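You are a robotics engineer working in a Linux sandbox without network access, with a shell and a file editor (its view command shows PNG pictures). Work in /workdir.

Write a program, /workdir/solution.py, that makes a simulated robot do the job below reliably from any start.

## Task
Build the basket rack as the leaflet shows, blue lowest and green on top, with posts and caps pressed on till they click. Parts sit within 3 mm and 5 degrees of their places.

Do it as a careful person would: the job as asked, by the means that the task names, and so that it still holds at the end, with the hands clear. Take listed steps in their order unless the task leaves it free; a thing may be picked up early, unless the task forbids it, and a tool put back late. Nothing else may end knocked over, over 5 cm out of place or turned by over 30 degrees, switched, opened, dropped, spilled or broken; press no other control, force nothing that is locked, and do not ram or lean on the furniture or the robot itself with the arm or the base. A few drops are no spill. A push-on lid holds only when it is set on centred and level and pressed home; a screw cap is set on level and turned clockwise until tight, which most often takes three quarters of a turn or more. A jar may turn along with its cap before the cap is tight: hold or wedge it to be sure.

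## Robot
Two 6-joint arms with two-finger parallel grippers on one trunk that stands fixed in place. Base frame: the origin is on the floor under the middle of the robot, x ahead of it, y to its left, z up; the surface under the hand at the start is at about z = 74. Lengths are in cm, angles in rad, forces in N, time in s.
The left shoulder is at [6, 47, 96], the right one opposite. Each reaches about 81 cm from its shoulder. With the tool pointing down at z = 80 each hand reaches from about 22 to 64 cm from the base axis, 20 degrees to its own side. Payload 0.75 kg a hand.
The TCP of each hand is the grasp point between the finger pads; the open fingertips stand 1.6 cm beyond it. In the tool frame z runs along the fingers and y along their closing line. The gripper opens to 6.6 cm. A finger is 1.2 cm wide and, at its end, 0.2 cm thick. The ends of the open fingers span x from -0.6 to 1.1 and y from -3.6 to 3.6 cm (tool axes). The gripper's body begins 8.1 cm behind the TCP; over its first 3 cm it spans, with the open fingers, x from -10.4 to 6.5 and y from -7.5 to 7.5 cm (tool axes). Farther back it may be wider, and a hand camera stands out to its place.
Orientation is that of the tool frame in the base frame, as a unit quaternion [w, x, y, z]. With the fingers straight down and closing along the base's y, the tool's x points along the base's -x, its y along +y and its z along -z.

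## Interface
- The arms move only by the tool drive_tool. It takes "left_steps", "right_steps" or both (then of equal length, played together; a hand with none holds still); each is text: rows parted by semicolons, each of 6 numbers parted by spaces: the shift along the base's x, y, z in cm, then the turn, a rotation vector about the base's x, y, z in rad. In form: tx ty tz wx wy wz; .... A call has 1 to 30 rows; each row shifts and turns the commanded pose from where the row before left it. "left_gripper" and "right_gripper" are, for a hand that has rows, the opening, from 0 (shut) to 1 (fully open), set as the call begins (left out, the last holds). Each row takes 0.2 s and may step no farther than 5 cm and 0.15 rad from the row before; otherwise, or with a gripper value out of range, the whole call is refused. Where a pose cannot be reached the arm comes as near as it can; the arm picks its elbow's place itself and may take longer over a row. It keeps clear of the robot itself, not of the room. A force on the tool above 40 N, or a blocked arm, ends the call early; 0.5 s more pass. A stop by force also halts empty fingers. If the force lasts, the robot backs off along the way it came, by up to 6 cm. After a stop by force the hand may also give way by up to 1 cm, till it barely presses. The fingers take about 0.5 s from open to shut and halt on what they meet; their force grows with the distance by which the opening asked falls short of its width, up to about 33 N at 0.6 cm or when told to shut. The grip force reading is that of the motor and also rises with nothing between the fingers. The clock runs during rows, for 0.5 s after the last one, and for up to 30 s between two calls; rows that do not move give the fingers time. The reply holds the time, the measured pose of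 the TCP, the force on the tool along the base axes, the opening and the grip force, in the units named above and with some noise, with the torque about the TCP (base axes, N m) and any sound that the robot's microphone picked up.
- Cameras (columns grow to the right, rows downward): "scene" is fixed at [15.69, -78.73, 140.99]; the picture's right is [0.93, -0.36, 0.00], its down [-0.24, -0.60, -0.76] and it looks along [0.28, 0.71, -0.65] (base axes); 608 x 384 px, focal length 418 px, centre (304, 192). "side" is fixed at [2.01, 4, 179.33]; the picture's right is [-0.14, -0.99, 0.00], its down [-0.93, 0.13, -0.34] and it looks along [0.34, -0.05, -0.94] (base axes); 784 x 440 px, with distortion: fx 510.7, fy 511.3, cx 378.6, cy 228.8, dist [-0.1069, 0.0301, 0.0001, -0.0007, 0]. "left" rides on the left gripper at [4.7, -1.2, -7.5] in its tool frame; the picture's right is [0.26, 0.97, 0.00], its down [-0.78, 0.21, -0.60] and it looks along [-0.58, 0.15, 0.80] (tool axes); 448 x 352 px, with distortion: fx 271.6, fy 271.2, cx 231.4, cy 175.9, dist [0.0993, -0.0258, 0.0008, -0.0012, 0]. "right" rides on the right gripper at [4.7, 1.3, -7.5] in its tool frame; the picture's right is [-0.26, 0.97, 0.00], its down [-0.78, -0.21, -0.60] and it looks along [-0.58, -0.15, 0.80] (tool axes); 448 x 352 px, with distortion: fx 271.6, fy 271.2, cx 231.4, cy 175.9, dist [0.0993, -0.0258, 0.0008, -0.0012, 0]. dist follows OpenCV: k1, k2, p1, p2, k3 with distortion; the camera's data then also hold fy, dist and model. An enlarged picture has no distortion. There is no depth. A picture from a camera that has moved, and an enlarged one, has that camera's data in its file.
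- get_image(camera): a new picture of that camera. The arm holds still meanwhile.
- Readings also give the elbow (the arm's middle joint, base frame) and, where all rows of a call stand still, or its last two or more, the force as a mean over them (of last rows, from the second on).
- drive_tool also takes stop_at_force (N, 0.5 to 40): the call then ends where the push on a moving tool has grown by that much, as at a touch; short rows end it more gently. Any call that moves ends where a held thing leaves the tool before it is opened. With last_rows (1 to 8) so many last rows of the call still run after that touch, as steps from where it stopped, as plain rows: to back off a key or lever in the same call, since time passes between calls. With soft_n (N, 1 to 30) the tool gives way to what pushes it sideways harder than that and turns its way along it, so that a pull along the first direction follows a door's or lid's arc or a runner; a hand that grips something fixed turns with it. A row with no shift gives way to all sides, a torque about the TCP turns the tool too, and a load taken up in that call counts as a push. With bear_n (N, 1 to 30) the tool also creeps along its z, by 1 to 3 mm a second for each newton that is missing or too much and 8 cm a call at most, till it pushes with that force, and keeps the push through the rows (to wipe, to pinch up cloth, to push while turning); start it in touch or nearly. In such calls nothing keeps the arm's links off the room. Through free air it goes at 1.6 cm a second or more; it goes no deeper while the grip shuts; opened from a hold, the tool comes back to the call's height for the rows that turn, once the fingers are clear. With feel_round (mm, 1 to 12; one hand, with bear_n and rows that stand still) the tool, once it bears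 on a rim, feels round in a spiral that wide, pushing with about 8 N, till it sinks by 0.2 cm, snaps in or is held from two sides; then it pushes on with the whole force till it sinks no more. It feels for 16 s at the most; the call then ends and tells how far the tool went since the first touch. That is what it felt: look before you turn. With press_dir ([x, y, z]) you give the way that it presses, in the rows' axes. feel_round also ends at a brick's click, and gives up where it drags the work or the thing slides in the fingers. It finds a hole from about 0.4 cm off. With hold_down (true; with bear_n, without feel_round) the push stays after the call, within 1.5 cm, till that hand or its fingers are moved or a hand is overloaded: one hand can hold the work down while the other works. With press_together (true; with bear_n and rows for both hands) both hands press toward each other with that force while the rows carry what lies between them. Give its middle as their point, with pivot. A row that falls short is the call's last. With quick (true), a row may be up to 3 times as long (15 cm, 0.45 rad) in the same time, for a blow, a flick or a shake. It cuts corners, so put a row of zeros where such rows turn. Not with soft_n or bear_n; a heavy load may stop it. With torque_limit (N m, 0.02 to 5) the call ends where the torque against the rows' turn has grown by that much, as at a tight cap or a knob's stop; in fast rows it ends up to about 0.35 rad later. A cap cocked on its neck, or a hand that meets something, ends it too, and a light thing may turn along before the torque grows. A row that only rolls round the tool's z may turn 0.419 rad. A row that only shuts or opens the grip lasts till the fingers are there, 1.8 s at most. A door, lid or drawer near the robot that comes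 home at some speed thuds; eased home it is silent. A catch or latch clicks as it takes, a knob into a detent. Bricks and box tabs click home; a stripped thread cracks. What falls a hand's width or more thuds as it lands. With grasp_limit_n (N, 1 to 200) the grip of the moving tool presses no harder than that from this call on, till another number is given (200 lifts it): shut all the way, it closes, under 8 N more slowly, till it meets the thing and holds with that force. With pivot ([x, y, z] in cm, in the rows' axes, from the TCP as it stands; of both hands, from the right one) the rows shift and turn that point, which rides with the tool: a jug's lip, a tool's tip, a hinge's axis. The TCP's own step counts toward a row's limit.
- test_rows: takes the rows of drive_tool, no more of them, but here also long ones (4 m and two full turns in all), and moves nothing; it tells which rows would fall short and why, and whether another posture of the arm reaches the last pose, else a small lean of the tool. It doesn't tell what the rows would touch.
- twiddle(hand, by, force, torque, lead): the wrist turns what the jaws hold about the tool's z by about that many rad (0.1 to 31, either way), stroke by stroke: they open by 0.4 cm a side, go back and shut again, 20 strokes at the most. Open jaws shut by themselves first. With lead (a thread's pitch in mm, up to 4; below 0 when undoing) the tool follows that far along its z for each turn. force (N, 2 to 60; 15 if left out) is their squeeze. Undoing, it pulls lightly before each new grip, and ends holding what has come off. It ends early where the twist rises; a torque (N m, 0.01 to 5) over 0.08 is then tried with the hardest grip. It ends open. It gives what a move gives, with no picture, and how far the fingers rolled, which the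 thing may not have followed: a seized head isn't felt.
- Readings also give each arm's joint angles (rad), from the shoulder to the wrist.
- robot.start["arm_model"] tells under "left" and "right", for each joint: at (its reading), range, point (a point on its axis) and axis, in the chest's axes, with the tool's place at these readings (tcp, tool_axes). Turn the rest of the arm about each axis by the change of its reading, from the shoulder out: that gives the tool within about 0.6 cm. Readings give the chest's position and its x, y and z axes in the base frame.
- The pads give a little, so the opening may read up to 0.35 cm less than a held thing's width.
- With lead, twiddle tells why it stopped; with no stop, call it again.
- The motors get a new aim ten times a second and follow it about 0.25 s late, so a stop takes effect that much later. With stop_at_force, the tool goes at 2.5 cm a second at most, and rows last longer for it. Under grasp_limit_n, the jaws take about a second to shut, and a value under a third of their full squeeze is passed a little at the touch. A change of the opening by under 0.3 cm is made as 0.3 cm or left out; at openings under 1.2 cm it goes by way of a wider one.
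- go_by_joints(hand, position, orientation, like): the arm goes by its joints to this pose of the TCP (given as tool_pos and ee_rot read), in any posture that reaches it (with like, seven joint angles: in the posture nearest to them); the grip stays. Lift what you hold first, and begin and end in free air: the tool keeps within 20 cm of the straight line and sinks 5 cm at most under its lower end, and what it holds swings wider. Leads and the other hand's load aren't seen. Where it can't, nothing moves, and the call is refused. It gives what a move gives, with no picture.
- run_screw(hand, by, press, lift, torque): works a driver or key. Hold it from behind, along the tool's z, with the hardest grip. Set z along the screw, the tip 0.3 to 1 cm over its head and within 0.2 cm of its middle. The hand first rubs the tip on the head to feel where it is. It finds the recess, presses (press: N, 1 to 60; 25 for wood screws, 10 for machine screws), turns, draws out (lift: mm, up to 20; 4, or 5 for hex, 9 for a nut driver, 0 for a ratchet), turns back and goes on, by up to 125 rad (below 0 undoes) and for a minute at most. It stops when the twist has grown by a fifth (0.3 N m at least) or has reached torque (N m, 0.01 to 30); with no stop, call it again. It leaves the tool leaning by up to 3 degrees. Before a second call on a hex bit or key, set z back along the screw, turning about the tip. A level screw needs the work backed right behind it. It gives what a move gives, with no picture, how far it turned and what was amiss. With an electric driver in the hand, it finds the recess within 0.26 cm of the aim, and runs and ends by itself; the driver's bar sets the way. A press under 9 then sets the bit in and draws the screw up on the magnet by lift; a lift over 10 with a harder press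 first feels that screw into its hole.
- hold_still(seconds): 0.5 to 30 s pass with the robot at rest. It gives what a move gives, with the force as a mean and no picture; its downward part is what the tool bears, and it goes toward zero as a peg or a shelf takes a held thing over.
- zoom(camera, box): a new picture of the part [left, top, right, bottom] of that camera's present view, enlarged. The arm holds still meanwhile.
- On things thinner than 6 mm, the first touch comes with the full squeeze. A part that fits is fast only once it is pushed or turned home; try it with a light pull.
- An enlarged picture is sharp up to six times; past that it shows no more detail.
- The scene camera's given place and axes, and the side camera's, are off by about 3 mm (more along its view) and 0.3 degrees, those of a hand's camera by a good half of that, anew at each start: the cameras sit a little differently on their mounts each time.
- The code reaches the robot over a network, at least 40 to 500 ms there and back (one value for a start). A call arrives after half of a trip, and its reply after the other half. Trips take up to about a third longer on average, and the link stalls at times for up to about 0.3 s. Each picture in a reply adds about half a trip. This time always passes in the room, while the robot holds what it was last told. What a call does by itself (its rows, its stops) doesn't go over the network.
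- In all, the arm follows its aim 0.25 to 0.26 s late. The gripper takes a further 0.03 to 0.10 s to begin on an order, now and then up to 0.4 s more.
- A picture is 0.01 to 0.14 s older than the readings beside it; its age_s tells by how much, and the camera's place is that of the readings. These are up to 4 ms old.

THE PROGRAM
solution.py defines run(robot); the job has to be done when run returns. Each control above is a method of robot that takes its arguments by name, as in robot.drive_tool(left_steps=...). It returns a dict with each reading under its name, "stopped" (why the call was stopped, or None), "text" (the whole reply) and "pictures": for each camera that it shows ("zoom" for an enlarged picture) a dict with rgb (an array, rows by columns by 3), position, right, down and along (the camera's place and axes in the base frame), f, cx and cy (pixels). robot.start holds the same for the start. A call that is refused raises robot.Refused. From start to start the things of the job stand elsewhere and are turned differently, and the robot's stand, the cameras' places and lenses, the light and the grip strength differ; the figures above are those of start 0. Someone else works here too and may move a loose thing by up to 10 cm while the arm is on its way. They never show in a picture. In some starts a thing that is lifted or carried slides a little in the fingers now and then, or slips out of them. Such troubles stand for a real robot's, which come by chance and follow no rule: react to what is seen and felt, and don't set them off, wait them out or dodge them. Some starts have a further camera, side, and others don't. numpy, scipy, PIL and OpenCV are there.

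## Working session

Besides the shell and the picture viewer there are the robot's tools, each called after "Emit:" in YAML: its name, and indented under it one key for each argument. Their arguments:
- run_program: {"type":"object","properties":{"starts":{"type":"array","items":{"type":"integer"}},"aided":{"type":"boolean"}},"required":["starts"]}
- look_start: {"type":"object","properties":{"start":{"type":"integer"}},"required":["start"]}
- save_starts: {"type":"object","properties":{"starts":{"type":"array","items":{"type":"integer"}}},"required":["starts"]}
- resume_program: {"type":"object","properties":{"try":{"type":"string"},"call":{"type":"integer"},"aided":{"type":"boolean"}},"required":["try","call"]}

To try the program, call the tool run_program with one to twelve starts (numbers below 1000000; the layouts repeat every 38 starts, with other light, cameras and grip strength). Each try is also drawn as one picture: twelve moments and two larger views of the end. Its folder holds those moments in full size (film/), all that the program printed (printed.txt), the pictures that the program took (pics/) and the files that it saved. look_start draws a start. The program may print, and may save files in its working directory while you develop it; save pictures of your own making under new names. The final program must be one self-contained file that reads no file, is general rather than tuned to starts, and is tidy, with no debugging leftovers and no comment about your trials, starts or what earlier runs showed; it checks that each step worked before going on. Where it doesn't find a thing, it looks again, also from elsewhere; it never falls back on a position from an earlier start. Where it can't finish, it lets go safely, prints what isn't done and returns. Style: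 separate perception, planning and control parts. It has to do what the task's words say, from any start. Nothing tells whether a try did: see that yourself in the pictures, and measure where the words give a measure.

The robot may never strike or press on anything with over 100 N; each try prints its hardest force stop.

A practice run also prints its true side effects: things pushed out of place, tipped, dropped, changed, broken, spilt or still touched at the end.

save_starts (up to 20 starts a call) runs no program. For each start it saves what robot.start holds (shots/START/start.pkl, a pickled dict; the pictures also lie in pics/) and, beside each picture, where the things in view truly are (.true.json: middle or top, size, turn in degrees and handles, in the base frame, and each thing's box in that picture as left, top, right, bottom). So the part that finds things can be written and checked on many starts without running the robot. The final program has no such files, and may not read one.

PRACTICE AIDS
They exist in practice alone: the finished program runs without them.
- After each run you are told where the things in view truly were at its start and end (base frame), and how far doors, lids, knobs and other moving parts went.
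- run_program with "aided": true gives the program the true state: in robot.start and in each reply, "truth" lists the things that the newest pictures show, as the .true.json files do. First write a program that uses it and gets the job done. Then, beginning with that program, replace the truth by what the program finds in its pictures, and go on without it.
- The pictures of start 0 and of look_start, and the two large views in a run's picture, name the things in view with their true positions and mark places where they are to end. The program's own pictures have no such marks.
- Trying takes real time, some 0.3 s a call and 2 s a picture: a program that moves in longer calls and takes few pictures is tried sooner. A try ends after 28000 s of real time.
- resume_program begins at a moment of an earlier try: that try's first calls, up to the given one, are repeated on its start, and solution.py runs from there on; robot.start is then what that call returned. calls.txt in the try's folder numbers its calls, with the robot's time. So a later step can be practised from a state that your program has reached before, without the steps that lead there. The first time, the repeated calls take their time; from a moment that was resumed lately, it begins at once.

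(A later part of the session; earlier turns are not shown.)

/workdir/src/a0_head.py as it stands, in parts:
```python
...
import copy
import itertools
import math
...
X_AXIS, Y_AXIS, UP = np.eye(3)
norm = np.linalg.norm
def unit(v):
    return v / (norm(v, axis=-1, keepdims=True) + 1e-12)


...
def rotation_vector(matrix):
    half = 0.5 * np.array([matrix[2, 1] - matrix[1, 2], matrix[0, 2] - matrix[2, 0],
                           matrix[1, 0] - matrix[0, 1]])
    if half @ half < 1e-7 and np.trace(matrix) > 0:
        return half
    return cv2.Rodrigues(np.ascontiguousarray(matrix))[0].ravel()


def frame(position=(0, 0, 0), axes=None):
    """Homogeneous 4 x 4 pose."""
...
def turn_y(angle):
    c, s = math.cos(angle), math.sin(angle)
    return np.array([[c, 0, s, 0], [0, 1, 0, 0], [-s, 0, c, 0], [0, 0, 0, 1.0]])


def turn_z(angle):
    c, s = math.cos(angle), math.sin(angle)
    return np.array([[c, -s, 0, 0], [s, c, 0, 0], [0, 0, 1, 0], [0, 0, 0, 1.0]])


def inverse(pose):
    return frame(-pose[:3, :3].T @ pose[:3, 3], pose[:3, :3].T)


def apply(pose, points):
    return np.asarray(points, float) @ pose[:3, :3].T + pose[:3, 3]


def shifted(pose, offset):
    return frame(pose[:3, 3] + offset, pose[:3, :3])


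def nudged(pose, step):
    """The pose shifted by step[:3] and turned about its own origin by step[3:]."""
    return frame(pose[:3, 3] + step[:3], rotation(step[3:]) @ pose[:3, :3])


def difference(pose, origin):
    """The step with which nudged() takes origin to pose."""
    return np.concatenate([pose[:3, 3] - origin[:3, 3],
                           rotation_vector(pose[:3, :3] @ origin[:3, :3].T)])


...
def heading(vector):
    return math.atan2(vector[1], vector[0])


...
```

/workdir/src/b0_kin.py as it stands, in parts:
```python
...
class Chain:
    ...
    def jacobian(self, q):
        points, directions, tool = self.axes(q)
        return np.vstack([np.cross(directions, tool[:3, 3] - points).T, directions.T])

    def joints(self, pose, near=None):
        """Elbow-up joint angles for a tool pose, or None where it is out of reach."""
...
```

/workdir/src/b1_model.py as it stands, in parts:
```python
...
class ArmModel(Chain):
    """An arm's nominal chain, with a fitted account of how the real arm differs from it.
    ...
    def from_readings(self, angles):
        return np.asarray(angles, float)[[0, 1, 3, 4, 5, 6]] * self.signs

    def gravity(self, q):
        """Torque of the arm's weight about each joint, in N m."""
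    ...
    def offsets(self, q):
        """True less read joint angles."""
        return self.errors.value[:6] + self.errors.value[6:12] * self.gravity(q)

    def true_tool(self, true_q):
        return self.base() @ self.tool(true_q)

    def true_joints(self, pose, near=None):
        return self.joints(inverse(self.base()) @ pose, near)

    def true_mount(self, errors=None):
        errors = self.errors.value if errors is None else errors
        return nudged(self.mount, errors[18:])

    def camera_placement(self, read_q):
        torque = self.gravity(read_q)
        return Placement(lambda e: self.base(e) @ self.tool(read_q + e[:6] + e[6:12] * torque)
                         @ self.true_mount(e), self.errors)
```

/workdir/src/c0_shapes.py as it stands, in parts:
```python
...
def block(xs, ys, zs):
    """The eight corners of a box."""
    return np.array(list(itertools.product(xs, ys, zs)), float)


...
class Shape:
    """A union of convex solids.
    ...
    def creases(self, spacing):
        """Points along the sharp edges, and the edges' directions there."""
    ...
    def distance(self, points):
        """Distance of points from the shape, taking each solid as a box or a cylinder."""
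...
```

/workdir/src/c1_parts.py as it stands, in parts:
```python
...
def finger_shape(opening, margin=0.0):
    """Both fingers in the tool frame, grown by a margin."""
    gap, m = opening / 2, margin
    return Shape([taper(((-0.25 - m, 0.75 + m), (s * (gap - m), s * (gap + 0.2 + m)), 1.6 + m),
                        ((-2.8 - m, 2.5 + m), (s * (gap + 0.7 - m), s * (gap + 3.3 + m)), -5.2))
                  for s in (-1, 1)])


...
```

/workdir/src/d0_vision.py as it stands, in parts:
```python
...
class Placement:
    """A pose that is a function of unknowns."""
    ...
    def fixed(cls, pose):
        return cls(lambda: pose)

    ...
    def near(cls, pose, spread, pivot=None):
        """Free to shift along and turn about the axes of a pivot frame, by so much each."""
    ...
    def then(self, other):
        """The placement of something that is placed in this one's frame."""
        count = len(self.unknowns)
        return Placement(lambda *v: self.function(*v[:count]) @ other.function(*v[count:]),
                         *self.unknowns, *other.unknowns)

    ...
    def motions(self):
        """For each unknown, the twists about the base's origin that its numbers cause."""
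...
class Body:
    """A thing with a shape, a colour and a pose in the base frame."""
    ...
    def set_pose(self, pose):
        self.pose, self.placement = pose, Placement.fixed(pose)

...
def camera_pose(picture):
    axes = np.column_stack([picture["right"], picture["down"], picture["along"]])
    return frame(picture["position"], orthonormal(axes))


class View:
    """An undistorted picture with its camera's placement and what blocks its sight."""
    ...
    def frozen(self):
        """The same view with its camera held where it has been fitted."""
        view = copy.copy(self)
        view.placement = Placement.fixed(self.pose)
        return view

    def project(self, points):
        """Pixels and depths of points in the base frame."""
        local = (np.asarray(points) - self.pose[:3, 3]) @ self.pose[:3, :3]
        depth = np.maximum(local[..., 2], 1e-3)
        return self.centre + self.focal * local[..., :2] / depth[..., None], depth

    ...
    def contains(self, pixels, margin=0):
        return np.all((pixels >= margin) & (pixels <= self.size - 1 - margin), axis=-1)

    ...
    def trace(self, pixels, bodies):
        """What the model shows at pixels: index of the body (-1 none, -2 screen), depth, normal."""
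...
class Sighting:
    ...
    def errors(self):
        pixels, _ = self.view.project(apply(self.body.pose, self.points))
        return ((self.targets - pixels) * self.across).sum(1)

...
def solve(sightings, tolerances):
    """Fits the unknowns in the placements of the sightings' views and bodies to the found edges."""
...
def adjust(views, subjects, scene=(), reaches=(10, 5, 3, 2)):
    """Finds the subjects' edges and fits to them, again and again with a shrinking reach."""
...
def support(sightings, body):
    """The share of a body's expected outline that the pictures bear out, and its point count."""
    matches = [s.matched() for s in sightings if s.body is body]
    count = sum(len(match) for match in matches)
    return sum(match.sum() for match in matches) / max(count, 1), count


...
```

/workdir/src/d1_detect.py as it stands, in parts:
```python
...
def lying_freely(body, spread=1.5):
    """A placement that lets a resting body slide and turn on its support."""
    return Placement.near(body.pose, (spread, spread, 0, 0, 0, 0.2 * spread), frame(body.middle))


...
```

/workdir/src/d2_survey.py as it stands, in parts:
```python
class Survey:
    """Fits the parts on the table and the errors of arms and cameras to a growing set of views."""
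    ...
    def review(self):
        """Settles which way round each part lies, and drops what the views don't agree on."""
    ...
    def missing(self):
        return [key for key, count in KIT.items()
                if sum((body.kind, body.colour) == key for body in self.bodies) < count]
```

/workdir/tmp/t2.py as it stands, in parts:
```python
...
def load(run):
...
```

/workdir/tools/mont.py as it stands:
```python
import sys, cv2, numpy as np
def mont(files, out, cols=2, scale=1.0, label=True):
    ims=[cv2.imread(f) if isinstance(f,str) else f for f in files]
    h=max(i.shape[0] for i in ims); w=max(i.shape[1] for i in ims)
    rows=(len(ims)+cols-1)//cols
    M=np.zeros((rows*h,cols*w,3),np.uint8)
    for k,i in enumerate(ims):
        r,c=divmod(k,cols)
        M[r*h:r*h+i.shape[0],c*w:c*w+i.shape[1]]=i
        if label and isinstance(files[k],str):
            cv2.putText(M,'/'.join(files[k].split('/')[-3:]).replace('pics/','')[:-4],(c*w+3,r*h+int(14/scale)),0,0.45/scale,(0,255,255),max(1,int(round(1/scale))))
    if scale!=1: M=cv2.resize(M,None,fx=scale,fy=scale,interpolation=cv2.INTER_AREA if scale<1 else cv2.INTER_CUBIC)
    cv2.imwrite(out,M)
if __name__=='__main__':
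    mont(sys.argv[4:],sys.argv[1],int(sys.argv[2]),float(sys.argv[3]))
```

```bash
cd /workdir; cat > src/f0_control.py <<'E'


# =============================================================================
# Control
# =============================================================================

FULL_OPENING = 6.6
COMPLIANCE = np.array([4.0, 3.6, 3.2, 8.0, 5.5, 45.0]) * 1e-3      # rad per N m


class Setback(Exception):
    """A step didn't go as planned."""


class Arm:
    """Moves one arm along paths of true joint angles, allowing for its sag and friction."""

    def __init__(self, robot, side):
        self.robot, self.side = robot, side
        self.model = ArmModel(side, robot.start)
        self.note(robot.start)
        self.asked_opening = self.opening
        self.lead = np.zeros(6)         # how far each motor's aim is ahead of its joint, sag apart
        self.aim = self.model.tool(self.read_q - self.sag(self.read_q))

    def note(self, reply):
        def reading(name):
            return np.asarray(reply[f"{self.side}_{name}"], float)
        q = self.model.from_readings(reading("joint angles"))
        rest = reading("tool_pos") - self.model.tool(q)[:3, 3]
        self.read_q = q + np.clip(np.linalg.pinv(self.model.jacobian(q)[:3]) @ rest, -1e-3, 1e-3)
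        self.opening = float(reading("opening"))
        self.force = reading("mean force" if f"{self.side}_mean force" in reply else "force")
        self.reply = reply

    @property
    def q(self):
        return self.read_q + self.model.offsets(self.read_q)

    @property
    def tool(self):
        return self.model.true_tool(self.q)

    def sag(self, q, push=(0, 0, 0)):
        """How far the joints give under the arm's weight while the tool exerts a force."""
        return COMPLIANCE * (self.model.gravity(q) - np.divide(push, 100) @ self.model.jacobian(q)[:3])

    def friction(self, q):
        """How far an aim has to be ahead of its joint to move it."""
        return 1e-3 * (np.array([2.0, 10.0, 3.0, 1.5, 3.0, 3.0])
                       + np.array([0, 1.3, 0.5, 0, 0, 0]) * np.abs(self.model.gravity(q)))

    def reset_aim(self):
        """Learns the commanded pose anew by giving one outright; in free air only."""
        self.aim = self.model.tool(self.read_q - self.sag(self.read_q))
        turn = rotation_vector(self.aim[:3, :3])
        quaternion = np.r_[math.cos(norm(turn) / 2), math.sin(norm(turn) / 2) * unit(turn)]
        self.note(self.robot.go_by_joints(hand=self.side, position=self.aim[:3, 3].tolist(),
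                                          orientation=quaternion.tolist()))
        self.measure_lead()

    def measure_lead(self):
        self.lead = self.model.joints(self.aim, self.read_q) + self.sag(self.read_q) - self.read_q

    def send(self, aims, opening=None, **options):
        """Plays the tool poses as rows."""
        if opening is not None:
            self.asked_opening = opening
            options[f"{self.side}_gripper"] = opening / FULL_OPENING
        for first in range(0, len(aims), 30):
            rows = []
            for aim in aims[first:first + 30]:
                row = np.round(difference(aim, self.aim), 5)
                self.aim = nudged(self.aim, row)
                rows.append(" ".join(f"{value:.5f}" for value in row))
            self.note(self.robot.drive_tool(**{f"{self.side}_steps": "; ".join(rows)}, **options))
            self.measure_lead()
            if self.reply["stopped"]:
                raise Setback(f"the {self.side} arm was stopped: {self.reply['stopped']}")

    def follow(self, path, pace=1.0, rest=0, opening=None, **options):
        """Moves through the true joint angles of a path, at a share of the top speed."""
        q, lead, aims = self.read_q, self.lead, []
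        start = q - self.sag(q) + lead
        for waypoint in path:
            goal = waypoint - self.model.offsets(waypoint)
            travel = goal - q
            lead = np.where(np.abs(travel) > 1e-3, np.sign(travel) * self.friction(goal), lead)
            end = goal - self.sag(goal) + lead
            aims += self.rows_between(start, end, pace)
            q, start = goal, end
        self.send(aims + aims[-1:] * rest, opening, **options)

    def rows_between(self, start, end, pace):
        for count in itertools.count(1):
            poses = [self.model.tool(start + (end - start) * k / count) for k in range(count + 1)]
            steps = np.array([difference(b, a) for a, b in zip(poses, poses[1:])])
            if max(norm(steps[:, :3], axis=1).max() / 4.8, norm(steps[:, 3:], axis=1).max() / 0.145) <= pace:
                return poses[1:]

    def settle(self, pose, tolerance=0.08, rounds=5):
        """Corrects the aim until the readings put the tool at the true pose."""
        for _ in range(rounds):
            error = difference(pose, self.tool)
            if norm(error * (1, 1, 0.7, 5, 5, 5)) < tolerance:
                return
            travel = np.linalg.solve(self.model.jacobian(self.q), error)
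            way = np.sign(travel) * (np.abs(travel) > 1e-3)
            lead = np.where(way == 0, self.lead, way * np.maximum(way * self.lead, 0.8 * self.friction(self.q)))
            start = self.read_q - self.sag(self.read_q)
            self.send(self.rows_between(start + self.lead, start + travel * np.abs(way) + lead, 0.5))

    def grip(self, opening, **options):
        self.send([self.aim], opening, **options)
E
cat > src/d3_eyes.py <<'E'


class Eyes:
    """Takes views with the robot's cameras."""

    def __init__(self, robot, arms):
        self.robot, self.arms = robot, arms
        self.lenses = {name: dict(picture, rgb=np.zeros_like(picture["rgb"]))
                       for name, picture in robot.start["pictures"].items()}
        self.fixed = {name: Placement.near(camera_pose(lens), (0.3, 0.3, 1.2, 0.005, 0.005, 0.005),
                                           camera_pose(lens))
                      for name, lens in self.lenses.items() if name not in arms}
        self.casts = {name: [] for name in self.lenses}

    def blank(self, name):
        """What a camera's view would be like now, without a picture."""
        arm = self.arms.get(name)
        pose = arm.tool @ arm.model.true_mount() if arm else self.fixed[name].pose()
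        view = View(self.lenses[name], Placement.fixed(pose), (0, 0))
        view.screens = self.screens(name, pose)
        return view

    def screens(self, name, camera):
        solids = []
        for side, arm in self.arms.items():
            solids.append((finger_shape(arm.opening, 0.12), arm.tool))
            if side != name:
                solids += arm_solids(arm.model, arm.q)
        return [(shape, inverse(camera) @ pose) for shape, pose in solids]

    def look(self, name, points=None):
        """A new view, enlarged about the points if any are given."""
        blank = self.blank(name)
        low, high = np.zeros(2), blank.size
        if points is not None:
            pixels = np.clip(blank.project(points)[0], 0, blank.size)
            half = blank.size / 2 * np.clip(((np.ptp(pixels, axis=0) + 16) / blank.size).max(), 1 / 5, 1)
            middle = np.clip((pixels.min(0) + pixels.max(0)) / 2, half, blank.size - half)
            low, high = middle - half, middle + half
        picture = self.robot.zoom(camera=name, box=[round(v) for v in (*low, *high)])["pictures"]["zoom"]
        arm, placement = self.arms.get(name), self.fixed.get(name)
        if arm:
            arm.read_q = arm.model.joints(camera_pose(picture) @ inverse(arm.model.mount), arm.read_q)
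            placement = arm.model.camera_placement(arm.read_q).then(
                Placement.near(np.eye(4), [0.04] * 3 + [0.0013] * 3))
        view = View(picture, placement)
        if points is None and len(self.casts[name]) < 7:
            self.casts[name].append(view.cast)
        view.cast = np.median(self.casts[name] or [view.cast], axis=0)
        view.screens = self.screens(name, self.blank(name).pose)
        return view
E
cat >> src/c1_parts.py <<'E'


HAND = Shape([block((-2.2, 3.2), (-7.6, 7.6), (-10.3, -7.3)), block((3.2, 6.7), (-2.9, 2.9), (-10.0, -6.7)),
              block((-4.0, 1.8), (-2.4, 2.4), (-13.5, -10.3)), block((-11.7, -2.2), (-2.4, 2.4), (-14.0, -8.6))],
             [(0, 0, -23.0, -13.5, 3.5, 3.5)])
ARM_LINK = Shape(cones=[(0, 0, -3.0, 33.0, 4.2, 4.2)])
PEDESTAL = Shape(cones=[(0, 0, -14.0, -4.0, 10.5, 10.5), (0, 0, -4.0, 4.0, 7.0, 7.0)])


def arm_solids(model, q):
    """Shapes and poses of an arm's parts, without the fingers."""
    base, links = model.base(), model.links(q)
    return [(HAND, base @ links[6]), (ARM_LINK, base @ links[2]),
            (ARM_LINK, base @ links[1] @ turn_y(0.1)), (PEDESTAL, base @ links[0])]
E
cat > tmp/t14.py <<'E'
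# choose survey postures: coverage + information
exec(open('tools/lib.py').read())
st=pickle.load(open(f'shots/0/start.pkl','rb')); m=ArmModel('right',st); rng=np.random.default_rng(0)
def ok(q): return q is not None and np.all(q>JOINT_LOW+.15) and np.all(q<JOINT_HIGH-.15) and q[4]>.35 and q[2]>.5
def tw(q,tool):
    pl=m.camera_placement(q); X=pl.motions()[0][1].copy()
    if tool: X[:,18:]=0
    G=np.eye(6); G[:3,3:]=np.cross(np.eye(3),(m.tool(q) if tool else pl.pose())[:3,3]).T
    return G@X
W=[]
while len(W)<150:
    p=rng.uniform([24,-55,76],[58,12,103]); a=rng.uniform(0,6.3)
    q=m.joints(frame(p)@turn_z(a)@turn_y(rng.uniform(0,1))@turn_z(rng.uniform(0,6.3))@POINTING_DOWN)
    if ok(q): W.append(tw(q,True)*np.r_[1,1,1,8,8,8][:,None])
A=sum(w.T@w for w in W)/len(W)
grid=np.array([(x,y,75) for x in range(20,72,3) for y in range(-62,10,3)],float)
v=View(st['pictures']['right'],cast=(0,0)); v.screens=[(finger_shape(6.6,.2),inverse(m.mount))]
hp=np.vstack([HAND.vertices,finger_shape(6.6).vertices])
C=[]
while len(C)<2500:
    p=rng.uniform([22,-55,88],[52,10,106])
    T=frame(p)@turn_z(rng.uniform(0,6.3))@turn_y(rng.uniform(0,1.1))@turn_z(rng.uniform(0,6.3))@POINTING_DOWN; q=m.joints(T)
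    if not ok(q): continue
    H=apply(T,hp)
    if H[:,0].max()>55 or H[:,2].min()<88 or H[:,1].min()<-62: continue
    v.pose=T@m.mount
    if v.pose[2,2]>-0.7: continue
    px,d=v.project(grid); vis=v.contains(px,25)&(v.trace(px,[])[0]==-1)&(norm(grid-v.pose[:3,3],axis=1)<46)&(unit(grid-v.pose[:3,3])[:,2]<-.6)
    core=vis&(grid[:,0]>27)&(grid[:,0]<58)&(grid[:,1]>-42)
    if core.sum()<62: continue
    X=tw(q,False)/np.r_[.07,.07,.07,.002,.002,.002][:,None]; C.append((q,X.T@X,vis))
def cost(S):
    I=m.errors.information+sum(C[i][1] for i in S); n=sum(C[i][2].astype(int) for i in S)
    tr=sum(max(np.abs(C[a][0]-C[b][0]).max(),0) for a,b in zip(S,S[1:]))+np.abs(C[S[0]][0]-[0,-.6,1.6,0,1.8,0]).max()+np.abs(C[S[-1]][0]-[0,-.6,1.6,0,1.8,0]).max()
    e=np.sqrt(np.trace(np.linalg.solve(I,A))); return e*10+(n==0).mean()*4+(n<2).mean()*1.5+tr*.02,e,(n==0).mean(),(n<2).mean(),tr
best=None
for rep in range(4):
    S=list(rng.choice(len(C),8))
    for it in range(4):
        for k in range(8):
            S[k]=min(range(len(C)),key=lambda i:cost(S[:k]+[i]+S[k+1:])[0])
        for a in range(8):
            for b in range(a+2,9):
                S2=S[:a]+S[a:b][::-1]+S[b:]
                if cost(S2)<cost(S): S=S2
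    print(np.array(cost(S)))
    if best is None or cost(S)<cost(best): best=S
for i in best: print(np.round(C[i][0],2).tolist(),',  #',m.tool(C[i][0])[:3,3].round(),m.tool(C[i][0])[:3,2].round(1))
E
time python tmp/t14.py
```

```text
[1.748 0.099 0.037 0.28  9.397]
[1.718 0.103 0.039 0.234 8.963]
[ 1.75   0.095  0.053  0.259 10.119]
[1.73  0.1   0.051 0.231 9.027]
[1.54, 0.05, 2.2, -1.2, 0.93, -1.6] ,  # [ 22. -11.  95.] [ 0.8  0.3 -0.6]
[0.9, 0.49, 1.36, -0.92, 1.56, -1.77] ,  # [ 47. -22. 100.] [ 0.5 -0.6 -0.6]
[0.82, 0.55, 1.06, -0.59, 1.38, -1.29] ,  # [ 51. -15. 101.] [ 0.5 -0.3 -0.8]
[0.17, 0.06, 1.68, -0.46, 1.31, -1.66] ,  # [ 46. -49. 103.] [ 0.2 -0.4 -0.9]
[0.95, -0.03, 1.9, -0.05, 1.24, -0.86] ,  # [ 27. -20.  98.] [ 0.1  0.  -1. ]
[0.55, 0.22, 1.65, -0.03, 1.94, -0.04] ,  # [ 31. -32.  99.] [-0.5 -0.4 -0.8]
[-0.19, -0.4, 2.14, 0.71, 1.14, 1.57] ,  # [ 37. -41. 106.] [ 0.4  0.5 -0.7]
[0.39, 0.08, 1.97, 0.99, 0.38, 1.37] ,  # [ 50. -22.  99.] [ 0.6  0.6 -0.6]
real	0m28.075s
user	0m27.972s
sys	0m0.056s
```

```bash
cd /workdir; cat > src/e0_room.py <<'E'


# =============================================================================
# Planning: free space and paths
# =============================================================================

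PLATFORM = Shape([block((-30.0, 17.8), (-61.0, 61.0), (60.0, 83.5))])
FOREARM_BODY = Shape(cones=[(0, 0, 0.0, 25.0, 3.0, 3.0)])
PARKED = np.array([0.0, -0.6, 1.6, 0.0, 1.8, 0.0])
LEAST_WRIST_BEND = 0.22


def probes_of(shape, spacing, pad):
    """Points on a shape's edges and round sides, each with the room it needs."""
    points = [shape.creases(spacing)[0], shape.blocks.reshape(-1, 3)]
    for x, y, z0, z1, r0, _ in shape.cones:
        points += [(x, y, z) + r0 * np.array([turn_z(a)[:3, 0] for a in np.arange(8) * math.pi / 4])
                   for z in np.arange(z0 + spacing, z1, spacing)]
    points = np.vstack(points)
    return np.column_stack([points, np.full(len(points), pad)])


def moved_probes(pose, probes):
    return np.column_stack([apply(pose, probes[:, :3]), probes[:, 3]])


@functools.lru_cache(None)
def hand_probes(opening):
    fingers = probes_of(finger_shape(opening), 0.7, 0.0)
    fingers[:, 3] = np.interp(fingers[:, 2], (-5, 1.6), (0.4, 0.1))
    return np.vstack([fingers, probes_of(HAND, 2.0, 0.5)])


@functools.lru_cache(None)
def part_probes(kind):
    return probes_of(SHAPES[kind], 2.0 if kind == "basket" else 1.0, 0.0)


class Region:
    """The convex stretch of table that the parts were found on; other things may stand beyond it."""

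    def __init__(self, bodies):
        points = np.vstack([apply(body.pose, body.shape.vertices)[:, :2] for body in bodies])
        self.corners = cv2.convexHull(points.astype(np.float32))[:, 0].astype(float)
        self.normals = unit(np.roll(self.corners, -1, axis=0) - self.corners)[:, ::-1] * (1, -1)
        self.offsets = (self.normals * self.corners).sum(1)

    def depth(self, points):
        """How far inside the region the points lie."""
        return (self.offsets - points[..., :2] @ self.normals.T).min(-1)

    def room_ahead(self, points):
        """How far points are from where the leaflet or the carton may stand."""
        far = self.normals[:, 0] > 0.3
        room = (self.offsets[far] + 2.5 - points[:, :2] @ self.normals[far].T).min(1)
        return np.maximum(room, 57 - points[:, 0]) + 0.25 * (points[:, 2] - TABLE)


class Room:
    """The space in which one arm can move among solids, given as shapes with poses."""

    def __init__(self, model, solids, region=None):
        self.model, self.region = model, region
        self.solids = [(shape, inverse(pose)) for shape, pose in solids]
        self.centres = np.array([apply(pose, shape.middle) for shape, pose in solids])
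        self.radii = np.array([shape.radius for shape, _ in solids])
        self.base = model.base()
        self.to_chain = inverse(self.base)

    def posture(self, pose):
        """True joint angles that put the tool at a pose, or None."""
        q = self.model.joints(self.to_chain @ pose)
        if (q is None or (q < JOINT_LOW + 0.1).any() or (q > JOINT_HIGH - 0.06).any()
                or q[4] < LEAST_WRIST_BEND or q[2] < 0.45):
            return None
        return q

    def straight(self, start, end, step=2.5):
        """Postures along the straight way between two tool poses, or None."""
        way = difference(end, start)
        count = math.ceil(max(norm(way[:3]) / step, norm(way[3:]) / 0.2, 1))
        path = [self.posture(nudged(start, way * k / count)) for k in range(count + 1)]
        if any(q is None for q in path) or np.abs(np.diff(path, axis=0)).max() > 0.5:
            return None
        return path

    def gap(self, probes, enough=2.0):
        """The least room that placed probes have, as far as it is less than enough."""
        points, pads = probes[:, :3], probes[:, 3]
        gaps = [enough]
        reach = np.sqrt(((points[:, None] - self.centres) ** 2).sum(-1)) - self.radii - pads[:, None]
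        for k in np.flatnonzero(reach.min(0) < enough):
            (shape, to_local), close = self.solids[k], reach[:, k] < enough
            gaps.append((shape.distance(apply(to_local, points[close])) - pads[close]).min())
        return min(gaps)

    def clearance(self, q, opening, load=None, enough=2.0, floor=TABLE):
        """The least room round the arm in a posture; a load is given as probes in the tool frame."""
        links = [self.base @ link for link in self.model.links(q)]
        hand = hand_probes(round(opening, 1))
        hand = hand if load is None else np.vstack([hand, load])
        ahead = hand[:, 2] > -14.5
        hand = moved_probes(links[6], hand)
        spine = np.linspace(links[2][:3, 3], links[3][:3, 3], 9)
        probes = np.vstack([hand, np.column_stack([spine, np.full(9, 4.8)])])
        points, pads = probes[:, :3], probes[:, 3]
        room = np.minimum(np.minimum(points[:, 2] - floor, 68 - np.abs(points[:, 1])),
                          PLATFORM.distance(points))
        if self.region:
            room = np.minimum(room, self.region.room_ahead(points))
        own = [(shape.distance(apply(inverse(pose), hand[ahead, :3])) - hand[ahead, 3]).min() + spare
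               for shape, pose, spare in ((FOREARM_BODY, links[2], 0), (PEDESTAL, links[0], 0))]
        if min(own) < 0:
            return min(own)
        return min((room - pads).min(), self.gap(probes, enough))

    def passable(self, start, end, opening, load, margins):
        """Whether the joints can run straight between two postures that have the given room."""
        sweep = np.abs(end - start) @ (65, 65, 50, 22, 28, 13 if load is None else 16)
        done = 0.0
        while done < sweep:
            need = min(1.2, margins[0] + 0.08 * done, margins[1] + 0.08 * (sweep - done))
            room = self.clearance(start + (end - start) * done / sweep, opening, load, 7.0)
            if room < need:
                return False
            done += max(1.5, 1.5 * room)
        return True

    def stopovers(self, q):
        """Postures higher up and farther back than one."""
        tool = self.base @ self.model.tool(q)
        back = unit((self.model.shoulder - tool[:3, 3]) * (1, 1, 0))
        postures = [self.posture(shifted(tool, rise * UP + retreat * back))
                    for rise, retreat in ((7, 0), (15, 3), (8, 12), (26, 8), (32, 20))]
        postures += [self.posture(shifted(tool, -9 * tool[:3, 2])), q - (0, 0.3, 0, 0, 0, 0),
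                     q - (0, 0.65, 0, 0, 0, 0), np.r_[q[0], PARKED[1:3], q[3:]],
                     np.r_[q[0], PARKED[1:5], q[5]]]
        return [posture for posture in postures if posture is not None]

    def route(self, start, end, opening, load=None):
        """The quickest way between two postures by way of a few stopovers, or None."""
        nodes = [start, end, *self.stopovers(start), *self.stopovers(end), PARKED]
        spans = np.abs(np.array(nodes)[:, None] - nodes) * (1.6, 1.6, 1.3, 1, 1, 1)
        costs = norm(spans, axis=-1) + 0.15

        @functools.lru_cache(None)
        def margin(k):
            room = self.clearance(nodes[k], opening, load)
            return room - 0.15 if k < 2 else 1.2 if room > 1.2 else None

        queue, reached = [(costs[0, 1], 0.0, (0,))], set()
        while queue:
            _, cost, way = heapq.heappop(queue)
            here = way[-1]
            if here in reached or margin(here) is None or len(way) > 1 and not self.passable(
                    nodes[way[-2]], nodes[here], opening, load, (margin(way[-2]), margin(here))):
                continue
            if here == 1:
                return [nodes[k] for k in way[1:]]
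            reached.add(here)
            for k in set(range(len(nodes))) - reached:
                heapq.heappush(queue, (cost + costs[here, k] + (k != 1) * costs[k, 1],
                                       cost + costs[here, k], (*way, k)))
        return None
E
sed -i 's/^import itertools/import functools\nimport heapq\nimport itertools/' src/a0_head.py
cat > tools/build.py <<'E'
import sys, glob
files=sorted(glob.glob('/workdir/src/*.py'))+sys.argv[1:]
open('/workdir/solution.py','w').write(''.join(open(f).read() for f in files))
compile(open('/workdir/solution.py').read(),'solution.py','exec')
E
cat > exp/common.py <<'E'


import pickle, time
np.set_printoptions(precision=3, suppress=True, linewidth=170)
SURVEY_Q=np.array([[1.54, 0.05, 2.2, -1.2, 0.93, -1.6],[0.9, 0.49, 1.36, -0.92, 1.56, -1.77],[0.82, 0.55, 1.06, -0.59, 1.38, -1.29],[0.17, 0.06, 1.68, -0.46, 1.31, -1.66],[0.95, -0.03, 1.9, -0.05, 1.24, -0.86],[0.55, 0.22, 1.65, -0.03, 1.94, -0.04],[-0.19, -0.4, 2.14, 0.71, 1.14, 1.57],[0.39, 0.08, 1.97, 0.99, 0.38, 1.37]])
class X:
    def __init__(s,robot,load=None):
        s.robot=robot; s.log=[]
        if load:
            D=pickle.load(open(load,'rb')); now=dict(robot.start); robot.start=D['start']
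        s.arms={h:Arm(robot,h) for h in SIDES}; s.eyes=Eyes(robot,s.arms)
        for a in s.arms.values():
            def note(reply,a=a,f=a.note):
                f(reply); s.log.append(dict(h=a.side,aim=a.aim.copy(),q=a.read_q.copy(),r={k:v for k,v in reply.items() if k not in('pictures','truth')}))
            a.note=note
        if load:
            for h,a in s.arms.items():
                a.model.errors.value,a.model.errors.covariance,a.read_q,a.aim,a.lead,a.opening=D[h]
            s.eyes.casts=D['casts']; s.bodies=[Body(*b) for b in D['bodies']]
            for n,v in D['fixed'].items(): s.eyes.fixed[n].unknowns[0].value=v
            s.region=Region(s.bodies)
    def save(s,name='state.pkl'):
        D={h:(a.model.errors.value,a.model.errors.covariance,a.read_q,a.aim,a.lead,a.opening) for h,a in s.arms.items()}
        D.update(start=dict(s.robot.start),casts=s.eyes.casts,bodies=[(b.kind,b.colour,b.pose) for b in s.bodies],fixed={n:p.unknowns[0].value for n,p in s.eyes.fixed.items()})
        pickle.dump(D,open(name,'wb')); pickle.dump(s.log,open('log.pkl','wb'))
    def survey(s):
        for a in s.arms.values():
            t=a.reply.get('time'); a.reset_aim(); print('reset',a.reply['time'],a.lead*1000,a.reply['text'][:200].replace('\n',' | '))
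            a.follow([np.r_[a.q[0],PARKED[1:5],a.q[5]],PARKED],rest=1); print('parked',(a.q-PARKED)*1000,a.lead*1000)
        S=Survey()
        for n in s.eyes.fixed: S.add(s.eyes.look(n),True)
        for h,a in s.arms.items():
            for q in SURVEY_Q[::-1]:
                a.follow([q*a.model.signs],rest=1); S.add(s.eyes.look(h))
            a.follow([PARKED])
        S.review(); s.bodies=S.bodies; print('missing',S.missing(),len(S.postponed),time.process_time())
        for b in s.bodies: b.set_pose(b.pose); print(b.kind,b.colour,b.middle,round(np.degrees(heading(b.pose[:3,2 if b.kind=='post' else 0]))))
        s.region=Region(s.bodies)
    def near(s,kind,x,y): return min((b for b in s.bodies if b.kind==kind),key=lambda b:norm(b.middle[:2]-(x,y)))
    def room(s,a,skip=()):
        o=[b for b in s.arms.values() if b is not a][0]
        return Room(a.model,[(b.shape,b.pose) for b in s.bodies if b not in skip]+arm_solids(o.model,o.q),s.region)
    def goto(s,a,pose,held=None,**kw):
        R=s.room(a,[held]); q=R.posture(pose); assert q is not None
        load=None if held is None else moved_probes(inverse(a.tool)@held.pose,part_probes(held.kind))
        p=R.route(a.q,q,a.opening,load)
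        if p is None: print('no route',R.clearance(a.q,a.opening,load),R.clearance(q,a.opening,load)); p=[a.q-(0,.3,0,0,0,0),q-(0,.3,0,0,0,0),q]
        a.follow(p,rest=1,**kw)
    def line(s,a,pose,pace=0.4,**kw):
        a.follow(s.room(a).straight(a.tool,pose)[1:],pace,**kw)
    def say(s,a,tag,ref=None):
        r=a.reply; extra=[l for l in r['text'].split('\n') if not l.startswith((a.side+'_','time','chest','head'))]
        print(tag,'t=%.1f'%r['time'],a.tool[:3,3] if ref is None else difference(a.tool,ref),'F',a.force,'open',a.opening,r[a.side+'_grip_force'],extra)
    def shots(s,a,pt,r=7):
        V=[s.eyes.look(a.side)]
        for n in s.eyes.fixed: V.append(s.eyes.look(n,np.array(pt)+block((-r,r),(-r,r),(-r,r))*.6))
        return V
E
cat > exp/e1.py <<'E'
def run(robot):
    x=X(robot); x.survey(); x.arms['right'].grip(6.6); x.save()
E
python tools/build.py exp/common.py exp/e1.py
```

```text
(no output)
```

Emit:
run_program:
  starts: [0]
  aided: true

```text
start 0: the program ran to its end; ended at 82 s after 43 calls; force stops 0; side effects: none; picture: runs/007_start0/film.png
truly, at the start (base frame, cm): rack basket middle [51.9, -7.0, 76.8], turned -87.0 degrees; rack basket middle [53.3, 21.3, 76.8], turned -87.0 degrees; rack basket middle [53.6, -30.4, 76.8], turned -180.0 degrees; basket divider middle [33.0, 8.3, 76.0], turned -176.0 degrees; hook-on cup middle [32.4, 22.0, 76.5], turned 4.0 degrees; hook-on cup middle [25.9, -25.5, 76.5], turned 12.0 degrees; rack post middle [37.3, 1.2, 75.0], turned -141.0 degrees; rack post middle [46.4, 38.3, 75.0], turned 58.0 degrees; rack post middle [28.6, -13.1, 75.0], turned 75.0 degrees; rack post middle [25.7, 32.7, 75.0], turned 153.0 degrees; rack post middle [31.5, -43.3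, 75.0], turned -22.0 degrees; rack post middle [42.3, -42.6, 75.0], turned 163.0 degrees; rack post middle [36.7, -23.4, 75.0], turned -70.0 degrees; rack post middle [30.2, -34.5, 75.0], turned -123.0 degrees; corner cap middle [38.8, 19.8, 75.2], turned 121.0 degrees; corner cap middle [37.2, -10.3, 75.2], turned 150.0 degrees
truly, at the end (base frame, cm): rack basket middle [51.9, -7.0, 76.8], turned -87.0 degrees; rack basket middle [53.3, 21.3, 76.8], turned -87.0 degrees; rack basket middle [53.6, -30.4, 76.8], turned -180.0 degrees; basket divider middle [33.0, 8.3, 76.0], turned -176.0 degrees; hook-on cup middle [32.4, 22.0, 76.5], turned 4.0 degrees; hook-on cup middle [25.9, -25.5, 76.5], turned 12.0 degrees; rack post middle [37.3, 1.2, 75.0], turned -141.0 degrees; rack post middle [46.4, 38.3, 75.0], turned 58.0 degrees; rack post middle [28.6, -13.1, 75.0], turned 75.0 degrees; rack post middle [25.7, 32.7, 75.0], turned 153.0 degrees; rack post middle [31.5, -43.3, 75.0], turned -22.0 degrees; rack post middle [42.3, -42.6, 75.0], turned 163.0 degrees; rack post middle [36.7, -23.4, 75.0], turned -70.0 degrees; rack post middle [30.2, -34.5, 75.0], turned -123.0 degrees; corner cap middle [38.8, 19.8, 75.2], turned 121.0 degrees; corner cap middle [37.2, -10.3, 75.2], turned 150.0 degrees
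reset 0.8 [ 0.443  0.184  0.017 -1.835 -0.092  0.004] time: 0.8 | left_tool_pos: [34.99, 5.66, 100.87] | left_ee_rot: [-0.003, 0.001, 1.0, 0.007] | left_force: [-0.9, 1.5, -1.3] | left_wrist_torque: [0.02, 0.07, -0.02] | left_opening: 6.59 | left_grip_force: 0.1 | lef
parked [ 12.689   4.347 -12.157  -6.325   6.971   9.   ] [-10.69  -15.093  16.691   4.859  -3.97   -6.013]
reset 5.1 [ 0.277  0.866  1.205  0.135 -1.955 -0.   ] time: 5.1 | left_tool_pos: [25.92, 47.15, 121.75] | left_ee_rot: [0.171, -0.001, 0.985, -0.001] | left_force: [4.1, -1.2, 6.1] | left_wrist_torque: [0.05, 0.18, 0.07] | left_opening: 6.59 | left_grip_force: 0.0 | l
parked [  2.792   3.3   -10.096   2.798   4.738   3.   ] [ -4.796 -14.095  14.654  -2.669  -1.736  -5.993]
missing [] 0 7.92765093
basket blue [52.095 -7.227 76.85 ] 92
basket green [ 53.768 -30.613  76.85 ] 0
cup yellow [ 25.988 -25.726  76.48 ] 11
divider yellow [33.222  8.076 75.985] 4
cup yellow [32.644 21.905 76.48 ] 3
post white [ 31.628 -43.596  75.05 ] -22
post white [ 42.462 -42.829  75.05 ] 163
post white [ 30.389 -34.669  75.05 ] -123
post white [ 36.844 -23.643  75.05 ] -70
post white [ 28.745 -13.382  75.05 ] 75
post white [37.581  1.04  75.05 ] -141
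post white [26.044 32.524 75.05 ] 153
basket pink [53.565 21.102 76.85 ] 93
post white [46.685 38.09  75.05 ] 58
cap white [22.621  2.085 75.215] -21
cap white [ 37.39  -10.51   75.215] -13
cap white [ 34.017 -15.278  75.215] -29
cap white [39.06  19.639 75.215] 2
```

```bash
cd /workdir; cat >> exp/common.py <<'E'
    def inhand(s,a,b,G,spread=(.4,.15,.4,.03,.15,.03),extra=(),show=None):
        v=s.eyes.look(a.side).frozen(); b.pose=a.tool@G
        b.placement=Placement.near(b.pose,spread,a.tool@frame((0.25,0,0.9)))
        S=adjust([v],[b],s.bodies,(24,12,6,3,2)); G2=inverse(a.tool)@b.pose; P=frame((0.25,0,0.9))
        print('  inhand',difference(G2@inverse(G)@P,P),support(S,b)); b.set_pose(b.pose); s.show(v,S); return G2
    def show(s,v,S,scale=1):
        s.n=getattr(s,'n',0)+1; im=v.rgb[...,::-1].copy()
        for g in S:
            if g.view is v:
                px,_=v.project(apply(g.body.pose,g.points)); ok=g.found&(np.abs(g.errors())<1.5)
                for p,o,l in zip(px,ok,g.outline): cv2.circle(im,tuple(int(v) for v in np.clip(p*16,-1e6,1e6)),10,((0,255,0) if l else (255,0,0)) if o else ((0,0,255) if l else (255,0,255)),-1,cv2.LINE_AA,4)
        cv2.imwrite('fit%02d.png'%s.n,im)
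    def push(s,a,pose,F,rows=3):
        q=a.model.true_joints(pose,a.q); q=q-a.model.offsets(q); J=a.model.jacobian(q); way=np.linalg.solve(J,[0,0,-1,0,0,0])
        end=q-a.sag(q,(0,0,-F))+np.clip(way/0.004,-1,1)*a.friction(q); st=a.model.joints(a.aim,q)
        a.send([a.model.tool(st+(end-st)*min(1,k/rows)) for k in range(1,rows+3)])
def round_grasp(h,alpha,d):
    z=np.array([np.sin(alpha),0,-np.cos(alpha)]); x=np.array([np.cos(alpha),0,np.sin(alpha)])
    return frame((0,0,h),np.c_[x,np.cross(z,x),z])@frame((-.25,0,-d))
E
cat > exp/e2.py <<'E'
def run(robot):
    x=X(robot,'/workdir/runs/007_start0/state.pkl'); a=x.arms['right']
    try:
        b=x.near('post',37,-23); blue=x.near('basket',52,-7)
        g=round_grasp(4.6,np.radians(50),0.85); T=b.pose@g; back=unit(UP-T[:3,2])
        print('clear',x.room(a,[b]).clearance(x.room(a).posture(T),3.8))
        x.goto(a,shifted(T,5*back),opening=3.8); x.say(a,'hover',shifted(T,5*back))
        v=x.eyes.look('right').frozen(); p0=b.pose; b.placement=lying_freely(b); S=adjust([v],[b],x.bodies); print('relook',difference(b.pose,p0),support(S,b)); x.show(v,S); T=b.pose@g
        x.line(a,T); x.say(a,'down',T); a.settle(T); x.say(a,'settled',T)
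        G=inverse(a.tool)@b.pose; a.grip(0); x.say(a,'gripped',T); G=x.inhand(a,b,G); x.shots(a,b.middle)
        x.line(a,shifted(T,5*UP),rest=1); x.say(a,'lifted'); G=x.inhand(a,b,G)
        seat=min((apply(blue.pose,(*c,4.5)) for c in CORNERS),key=lambda p:norm(p[:2]-(46,-17)))
        def place(G):
            Tp=frame(seat)@inverse(G); return frame(seat)@turn_z(0.7-heading(Tp[:3,2]))@inverse(G)
        x.goto(a,shifted(place(G),4*UP),b); x.say(a,'over'); G=x.inhand(a,b,G)
        x.line(a,shifted(place(G),1.8*UP)); a.settle(shifted(place(G),1.8*UP)); G=x.inhand(a,b,G)
        v=x.eyes.look('right').frozen(); p0=blue.pose; blue.placement=lying_freely(blue); S=adjust([v],[blue],x.bodies); print('relook',difference(blue.pose,p0),support(S,blue)); x.show(v,S)
        seat=min((apply(blue.pose,(*c,4.5)) for c in CORNERS),key=lambda p:norm(p[:2]-(46,-17)))
        P=place(G); a.settle(shifted(P,1.8*UP)); x.say(a,'hover',P); x.shots(a,seat)
        for z in (1.3,0.9,0.6,0.3,0): x.push(a,shifted(P,z*UP),0); x.say(a,'z%.1f'%z,P)
        x.shots(a,seat)
        for F in (4,8,12,16,20,24,28): x.push(a,P,F); x.say(a,'F%d'%F,P)
        x.shots(a,seat); x.push(a,P,0); x.say(a,'F0',P); G=x.inhand(a,b,G)
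        a.grip(3.8); x.line(a,shifted(P,6*unit(UP-P[:3,2]))); x.shots(a,seat)
    finally: x.save()
E
python tools/build.py exp/common.py exp/e2.py; tail -2 runs/007_start0/calls.txt | cut -c1-200
```

```text
42 79.1 s drive_tool
43 82.4 s drive_tool
```

Emit:
resume_program:
  try: "007_start0"
  call: 43
  aided: true

```text
start 0: the program crashed; ended at 135 s after 50 calls; force stops 0; side effects: none; picture: runs/008_start0/film.png
truly, at the start (base frame, cm): rack basket middle [51.9, -7.0, 76.8], turned -87.0 degrees; rack basket middle [53.3, 21.3, 76.8], turned -87.0 degrees; rack basket middle [53.6, -30.4, 76.8], turned -180.0 degrees; basket divider middle [33.0, 8.3, 76.0], turned -176.0 degrees; hook-on cup middle [32.4, 22.0, 76.5], turned 4.0 degrees; hook-on cup middle [25.9, -25.5, 76.5], turned 12.0 degrees; rack post middle [37.3, 1.2, 75.0], turned -141.0 degrees; rack post middle [46.4, 38.3, 75.0], turned 58.0 degrees; rack post middle [28.6, -13.1, 75.0], turned 75.0 degrees; rack post middle [25.7, 32.7, 75.0], turned 153.0 degrees; rack post middle [31.5, -43.3, 75.0], turned -22.0 degrees; rack post middle [42.3, -42.6, 75.0], turned 163.0 degrees; rack post middle [36.7, -23.4, 75.0], turned -70.0 degrees; rack post middle [30.2, -34.5, 75.0], turned -123.0 degrees; corner cap middle [38.8, 19.8, 75.2], turned 121.0 degrees; corner cap middle [37.2, -10.3, 75.2], turned 150.0 degrees
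truly, at the end (base frame, cm): rack basket middle [52.0, -7.0, 76.9], turned -87.0 degrees; rack basket middle [53.3, 21.3, 76.8], turned -87.0 degrees; rack basket middle [53.6, -30.4, 76.8], turned -180.0 degrees; basket divider middle [33.0, 8.3, 76.0], turned -176.0 degrees; hook-on cup middle [32.4, 22.0, 76.5], turned 4.0 degrees; hook-on cup middle [25.9, -25.5, 76.5], turned 12.0 degrees; rack post middle [37.3, 1.2, 75.0], turned -141.0 degrees; rack post middle [46.4, 38.3, 75.0], turned 58.0 degrees; rack post middle [28.6, -13.1, 75.0], turned 75.0 degrees; rack post middle [25.7, 32.7, 75.0], turned 153.0 degrees; rack post middle [31.5, -43.3, 75.0], turned -22.0 degrees; rack post middle [42.3, -42.6, 75.0], turned 163.0 degrees; rack post middle [46.1, -16.8, 82.6], turned -140.0 degrees; rack post middle [30.2, -34.5, 75.0], turned -123.0 degrees; corner cap middle [38.8, 19.8, 75.2], turned 121.0 degrees; corner cap middle [37.2, -10.3, 75.2], turned 150.0 degrees
 0.01, -0.03]', 'left_opening: 6.59', 'left_grip_force: 0.0', 'left_joint angles: [-0.009, -0.607, 0.0, 1.592, 0.003, 1.796, -0.01]', 'left_elbow: [-6.2, 46.9, 124.01]', "right joints allow a turn about the tool's z of: [2.967, -3.142]", 'heard: snap']
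F24 t=130.2 [ 0.048 -0.067 -0.039  0.006 -0.009 -0.008] F [ 2.32  0.89 20.97] open 1.94 32.4 ['left_tool_pos: [25.82, 47.12, 122.0]', 'left_ee_rot: [0.181, 0.001, 0.983, 0.0]', 'left_force: [0.5, -0.3, 0.1]', 'left_mean force: [0.57, -0.21, 0.25]', 'left_wrist_torque: [0.0, 0.03, 0.04]', 'left_opening: 6.59', 'left_grip_force: 0.0', 'left_joint angles: [-0.009, -0.607, 0.0, 1.592, 0.003, 1.796, -0.01]', 'left_elbow: [-6.3, 46.91, 124.0]', "right joints allow a turn about the tool's z of: [2.967, -3.142]"]
F28 t=131.8 [ 0.051 -0.092 -0.051  0.008 -0.007 -0.005] F [ 4.94  3.45 24.56] open 1.94 32.9 ['left_tool_pos: [25.82, 47.12, 122.01]', 'left_ee_rot: [0.181, 0.001, 0.983, 0.0]', 'left_force: [0.7, 1.0, 0.9]', 'left_mean force: [0.24, -0.22, 0.35]', 'left_wrist_torque: [0.02, 0.0, -0.02]', 'left_opening: 6.59', 'left_grip_force: 0.1', 'left_joint angles: [-0.009, -0.607, 0.0, 1.592, 0.003, 1.796, -0.01]', 'left_elbow: [-6.3, 46.91, 124.0]', "right joints allow a turn about the tool's z of: [2.967, -3.142]"]
F0 t=134.1 [ 0.103 -0.012 -0.003  0.004 -0.001 -0.006] F [-2.82 -2.84  3.59] open 1.94 32.8 ['left_tool_pos: [25.82, 47.12, 122.01]', 'left_ee_rot: [0.181, 0.001, 0.983, 0.0]', 'left_force: [0.6, 0.2, 1.2]', 'left_mean force: [0.81, 0.31, -0.19]', 'left_wrist_torque: [-0.01, 0.0, -0.01]', 'left_opening: 6.59', 'left_grip_force: 0.0', 'left_joint angles: [-0.009, -0.609, 0.0, 1.592, 0.003, 1.796, -0.01]', 'left_elbow: [-6.3, 46.91, 124.0]', "right joints allow a turn about the tool's z of: [2.967, -3.142]"]
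  inhand [ 0.007  0.001 -0.003 -0.002 -0.002 -0.002] (np.float64(0.972972972972973), 37)
Traceback (most recent call last):
  File "solution.py", line 1523, in run
    a.grip(3.8); x.line(a,shifted(P,6*unit(UP-P[:3,2]))); x.shots(a,seat)
                 ~~~~~~^^^^^^^^^^^^^^^^^^^^^^^^^^^^^^^^^
  File "solution.py", line 1473, in line
    a.follow(s.room(a).straight(a.tool,pose)[1:],pace,**kw)
             ~~~~~~~~~~~~~~~~~~~~~~~~~~~~~~~^^^^
TypeError: 'NoneType' object is not subscriptable
```

```bash
cd /workdir; sed -e "s/\['left_tool_pos.*tool's z of: [^\"]*\"//" runs/008_start0/printed.txt | cut -c1-170 | head -32; sed -i "s/not l.startswith((a.side+'_','time','chest','head'))/not l.startswith(('left','right','time','chest','head'))/" exp/common.py; cd runs/008_start0; ls . pics | tr '\n' ' '; P=$(ls pics/*.png | tail -16); set -- $P; python ../../tools/mont.py ../../tmp/a.png 3 0.9 fit01.png fit02.png fit03.png fit04.png fit06.png fit07.png
```

```text
clear 0.021556545848755326
hover t=87.5 [ 0.222 -0.145  0.082  0.001 -0.     0.   ] F [ 2.  -1.1  2.8] open 3.81 0.1 ]
relook [ 0.009 -0.142  0.     0.    -0.     0.003] (np.float64(0.9019607843137255), 51)
down t=89.0 [-0.014 -0.274 -0.068 -0.001  0.003  0.001] F [-4.9 -5.3  7.2] open 3.78 0.1 ]
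settled t=91.5 [-0.019  0.004  0.037  0.     0.001  0.004] F [ 1.7  2.4 -4.1] open 3.81 0.1 ]
gripped t=92.6 [ 0.002 -0.005  0.057  0.001  0.     0.003] F [ 2.71  1.16 -1.38] open 1.95 33.3 ]
  inhand [-0.517 -0.217  1.089 -0.011 -0.057 -0.012] (np.float64(0.4375), 32)
lifted t=94.8 [ 37.252 -24.655  80.735] F [ 4.5  1.7 -5.2] open 1.94 32.8 ]
  inhand [-0.342 -0.108  0.978 -0.009 -0.082 -0.015] (np.float64(0.5277777777777778), 36)
over t=102.6 [ 44.757 -18.552  89.189] F [ 5.41  3.15 -4.95] open 1.94 33.5 ]
  inhand [ 0.487  0.349 -1.924  0.007  0.14   0.035] (np.float64(1.0), 36)
  inhand [ 0.013 -0.005 -0.04   0.003 -0.001  0.004] (np.float64(1.0), 36)
relook [0.035 0.009 0.    0.    0.    0.002] (np.float64(0.8942307692307693), 104)
hover t=111.0 [-0.04   0.018  1.836  0.006 -0.002  0.002] F [-4.6 -2.7  1.3] open 1.94 33.1 ]
z1.3 t=113.2 [ 0.049 -0.065  1.296  0.002 -0.003 -0.001] F [-0.89 -0.54  3.47] open 1.94 33.3 ]
z0.9 t=114.9 [ 0.11  -0.035  0.987  0.005 -0.005 -0.003] F [-1.67 -1.23  4.94] open 1.94 33.0 ]
z0.6 t=116.5 [ 0.126  0.014  0.931  0.007 -0.007 -0.002] F [-2.31 -1.61  5.87] open 1.94 33.0 ]
z0.3 t=118.2 [ 0.071 -0.031  0.246  0.002 -0.002 -0.002] F [-1.14 -0.92  3.38] open 1.94 33.1 ]
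z0.0 t=119.8 [ 0.09  -0.01   0.097  0.003 -0.004 -0.   ] F [0.   0.06 3.45] open 1.94 32.6 ]
F4 t=122.0 [ 0.129 -0.001  0.078  0.005 -0.008 -0.   ] F [-0.01  0.33  6.67] open 1.94 32.9 ]
F8 t=123.7 [ 0.142 -0.003  0.059  0.005 -0.009 -0.003] F [ 1.87  1.43 10.51] open 1.94 32.8 ]
F12 t=125.3 [ 0.101 -0.006  0.059  0.006 -0.011  0.002] F [ 2.38  0.98 12.91] open 1.94 33.5 ]
F16 t=126.9 [ 0.085 -0.019  0.048  0.006 -0.01   0.003] F [ 1.56  0.56 15.7 ] open 1.94 33.2 ]
F20 t=128.6 [ 0.056 -0.07  -0.03   0.006 -0.008 -0.001] F [ 5.27  3.45 17.32] open 1.94 32.6 , 'heard: snap']
F24 t=130.2 [ 0.048 -0.067 -0.039  0.006 -0.009 -0.008] F [ 2.32  0.89 20.97] open 1.94 32.4 ]
F28 t=131.8 [ 0.051 -0.092 -0.051  0.008 -0.007 -0.005] F [ 4.94  3.45 24.56] open 1.94 32.9 ]
F0 t=134.1 [ 0.103 -0.012 -0.003  0.004 -0.001 -0.006] F [-2.82 -2.84  3.59] open 1.94 32.8 ]
  inhand [ 0.007  0.001 -0.003 -0.002 -0.002 -0.002] (np.float64(0.972972972972973), 37)
Traceback (most recent call last):
.: calls.txt film film.png fit01.png fit02.png fit03.png fit04.png fit05.png fit06.png fit07.png log.pkl pics printed.txt solution.py state.pkl  pics: 058_zoom.json 058_zoom.png 065_zoom.json 065_zoom.png 066_zoom.json 066_zoom.png 067_zoom.json 067_zoom.png 068_zoom.json 068_zoom.png 070_zoom.json 070_zoom.png 074_zoom.json 074_zoom.png 082_zoom.json 082_zoom.png 083_zoom.json 083_zoom.png 086_zoom.json 086_zoom.png 087_zoom.json 087_zoom.png 088_zoom.json 088_zoom.png 095_zoom.json 095_zoom.png 096_zoom.json 096_zoom.png 097_zoom.json 097_zoom.png 107_zoom.json 107_zoom.png 108_zoom.json 108_zoom.png 109_zoom.json 109_zoom.png 111_zoom.json 111_zoom.png 
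```

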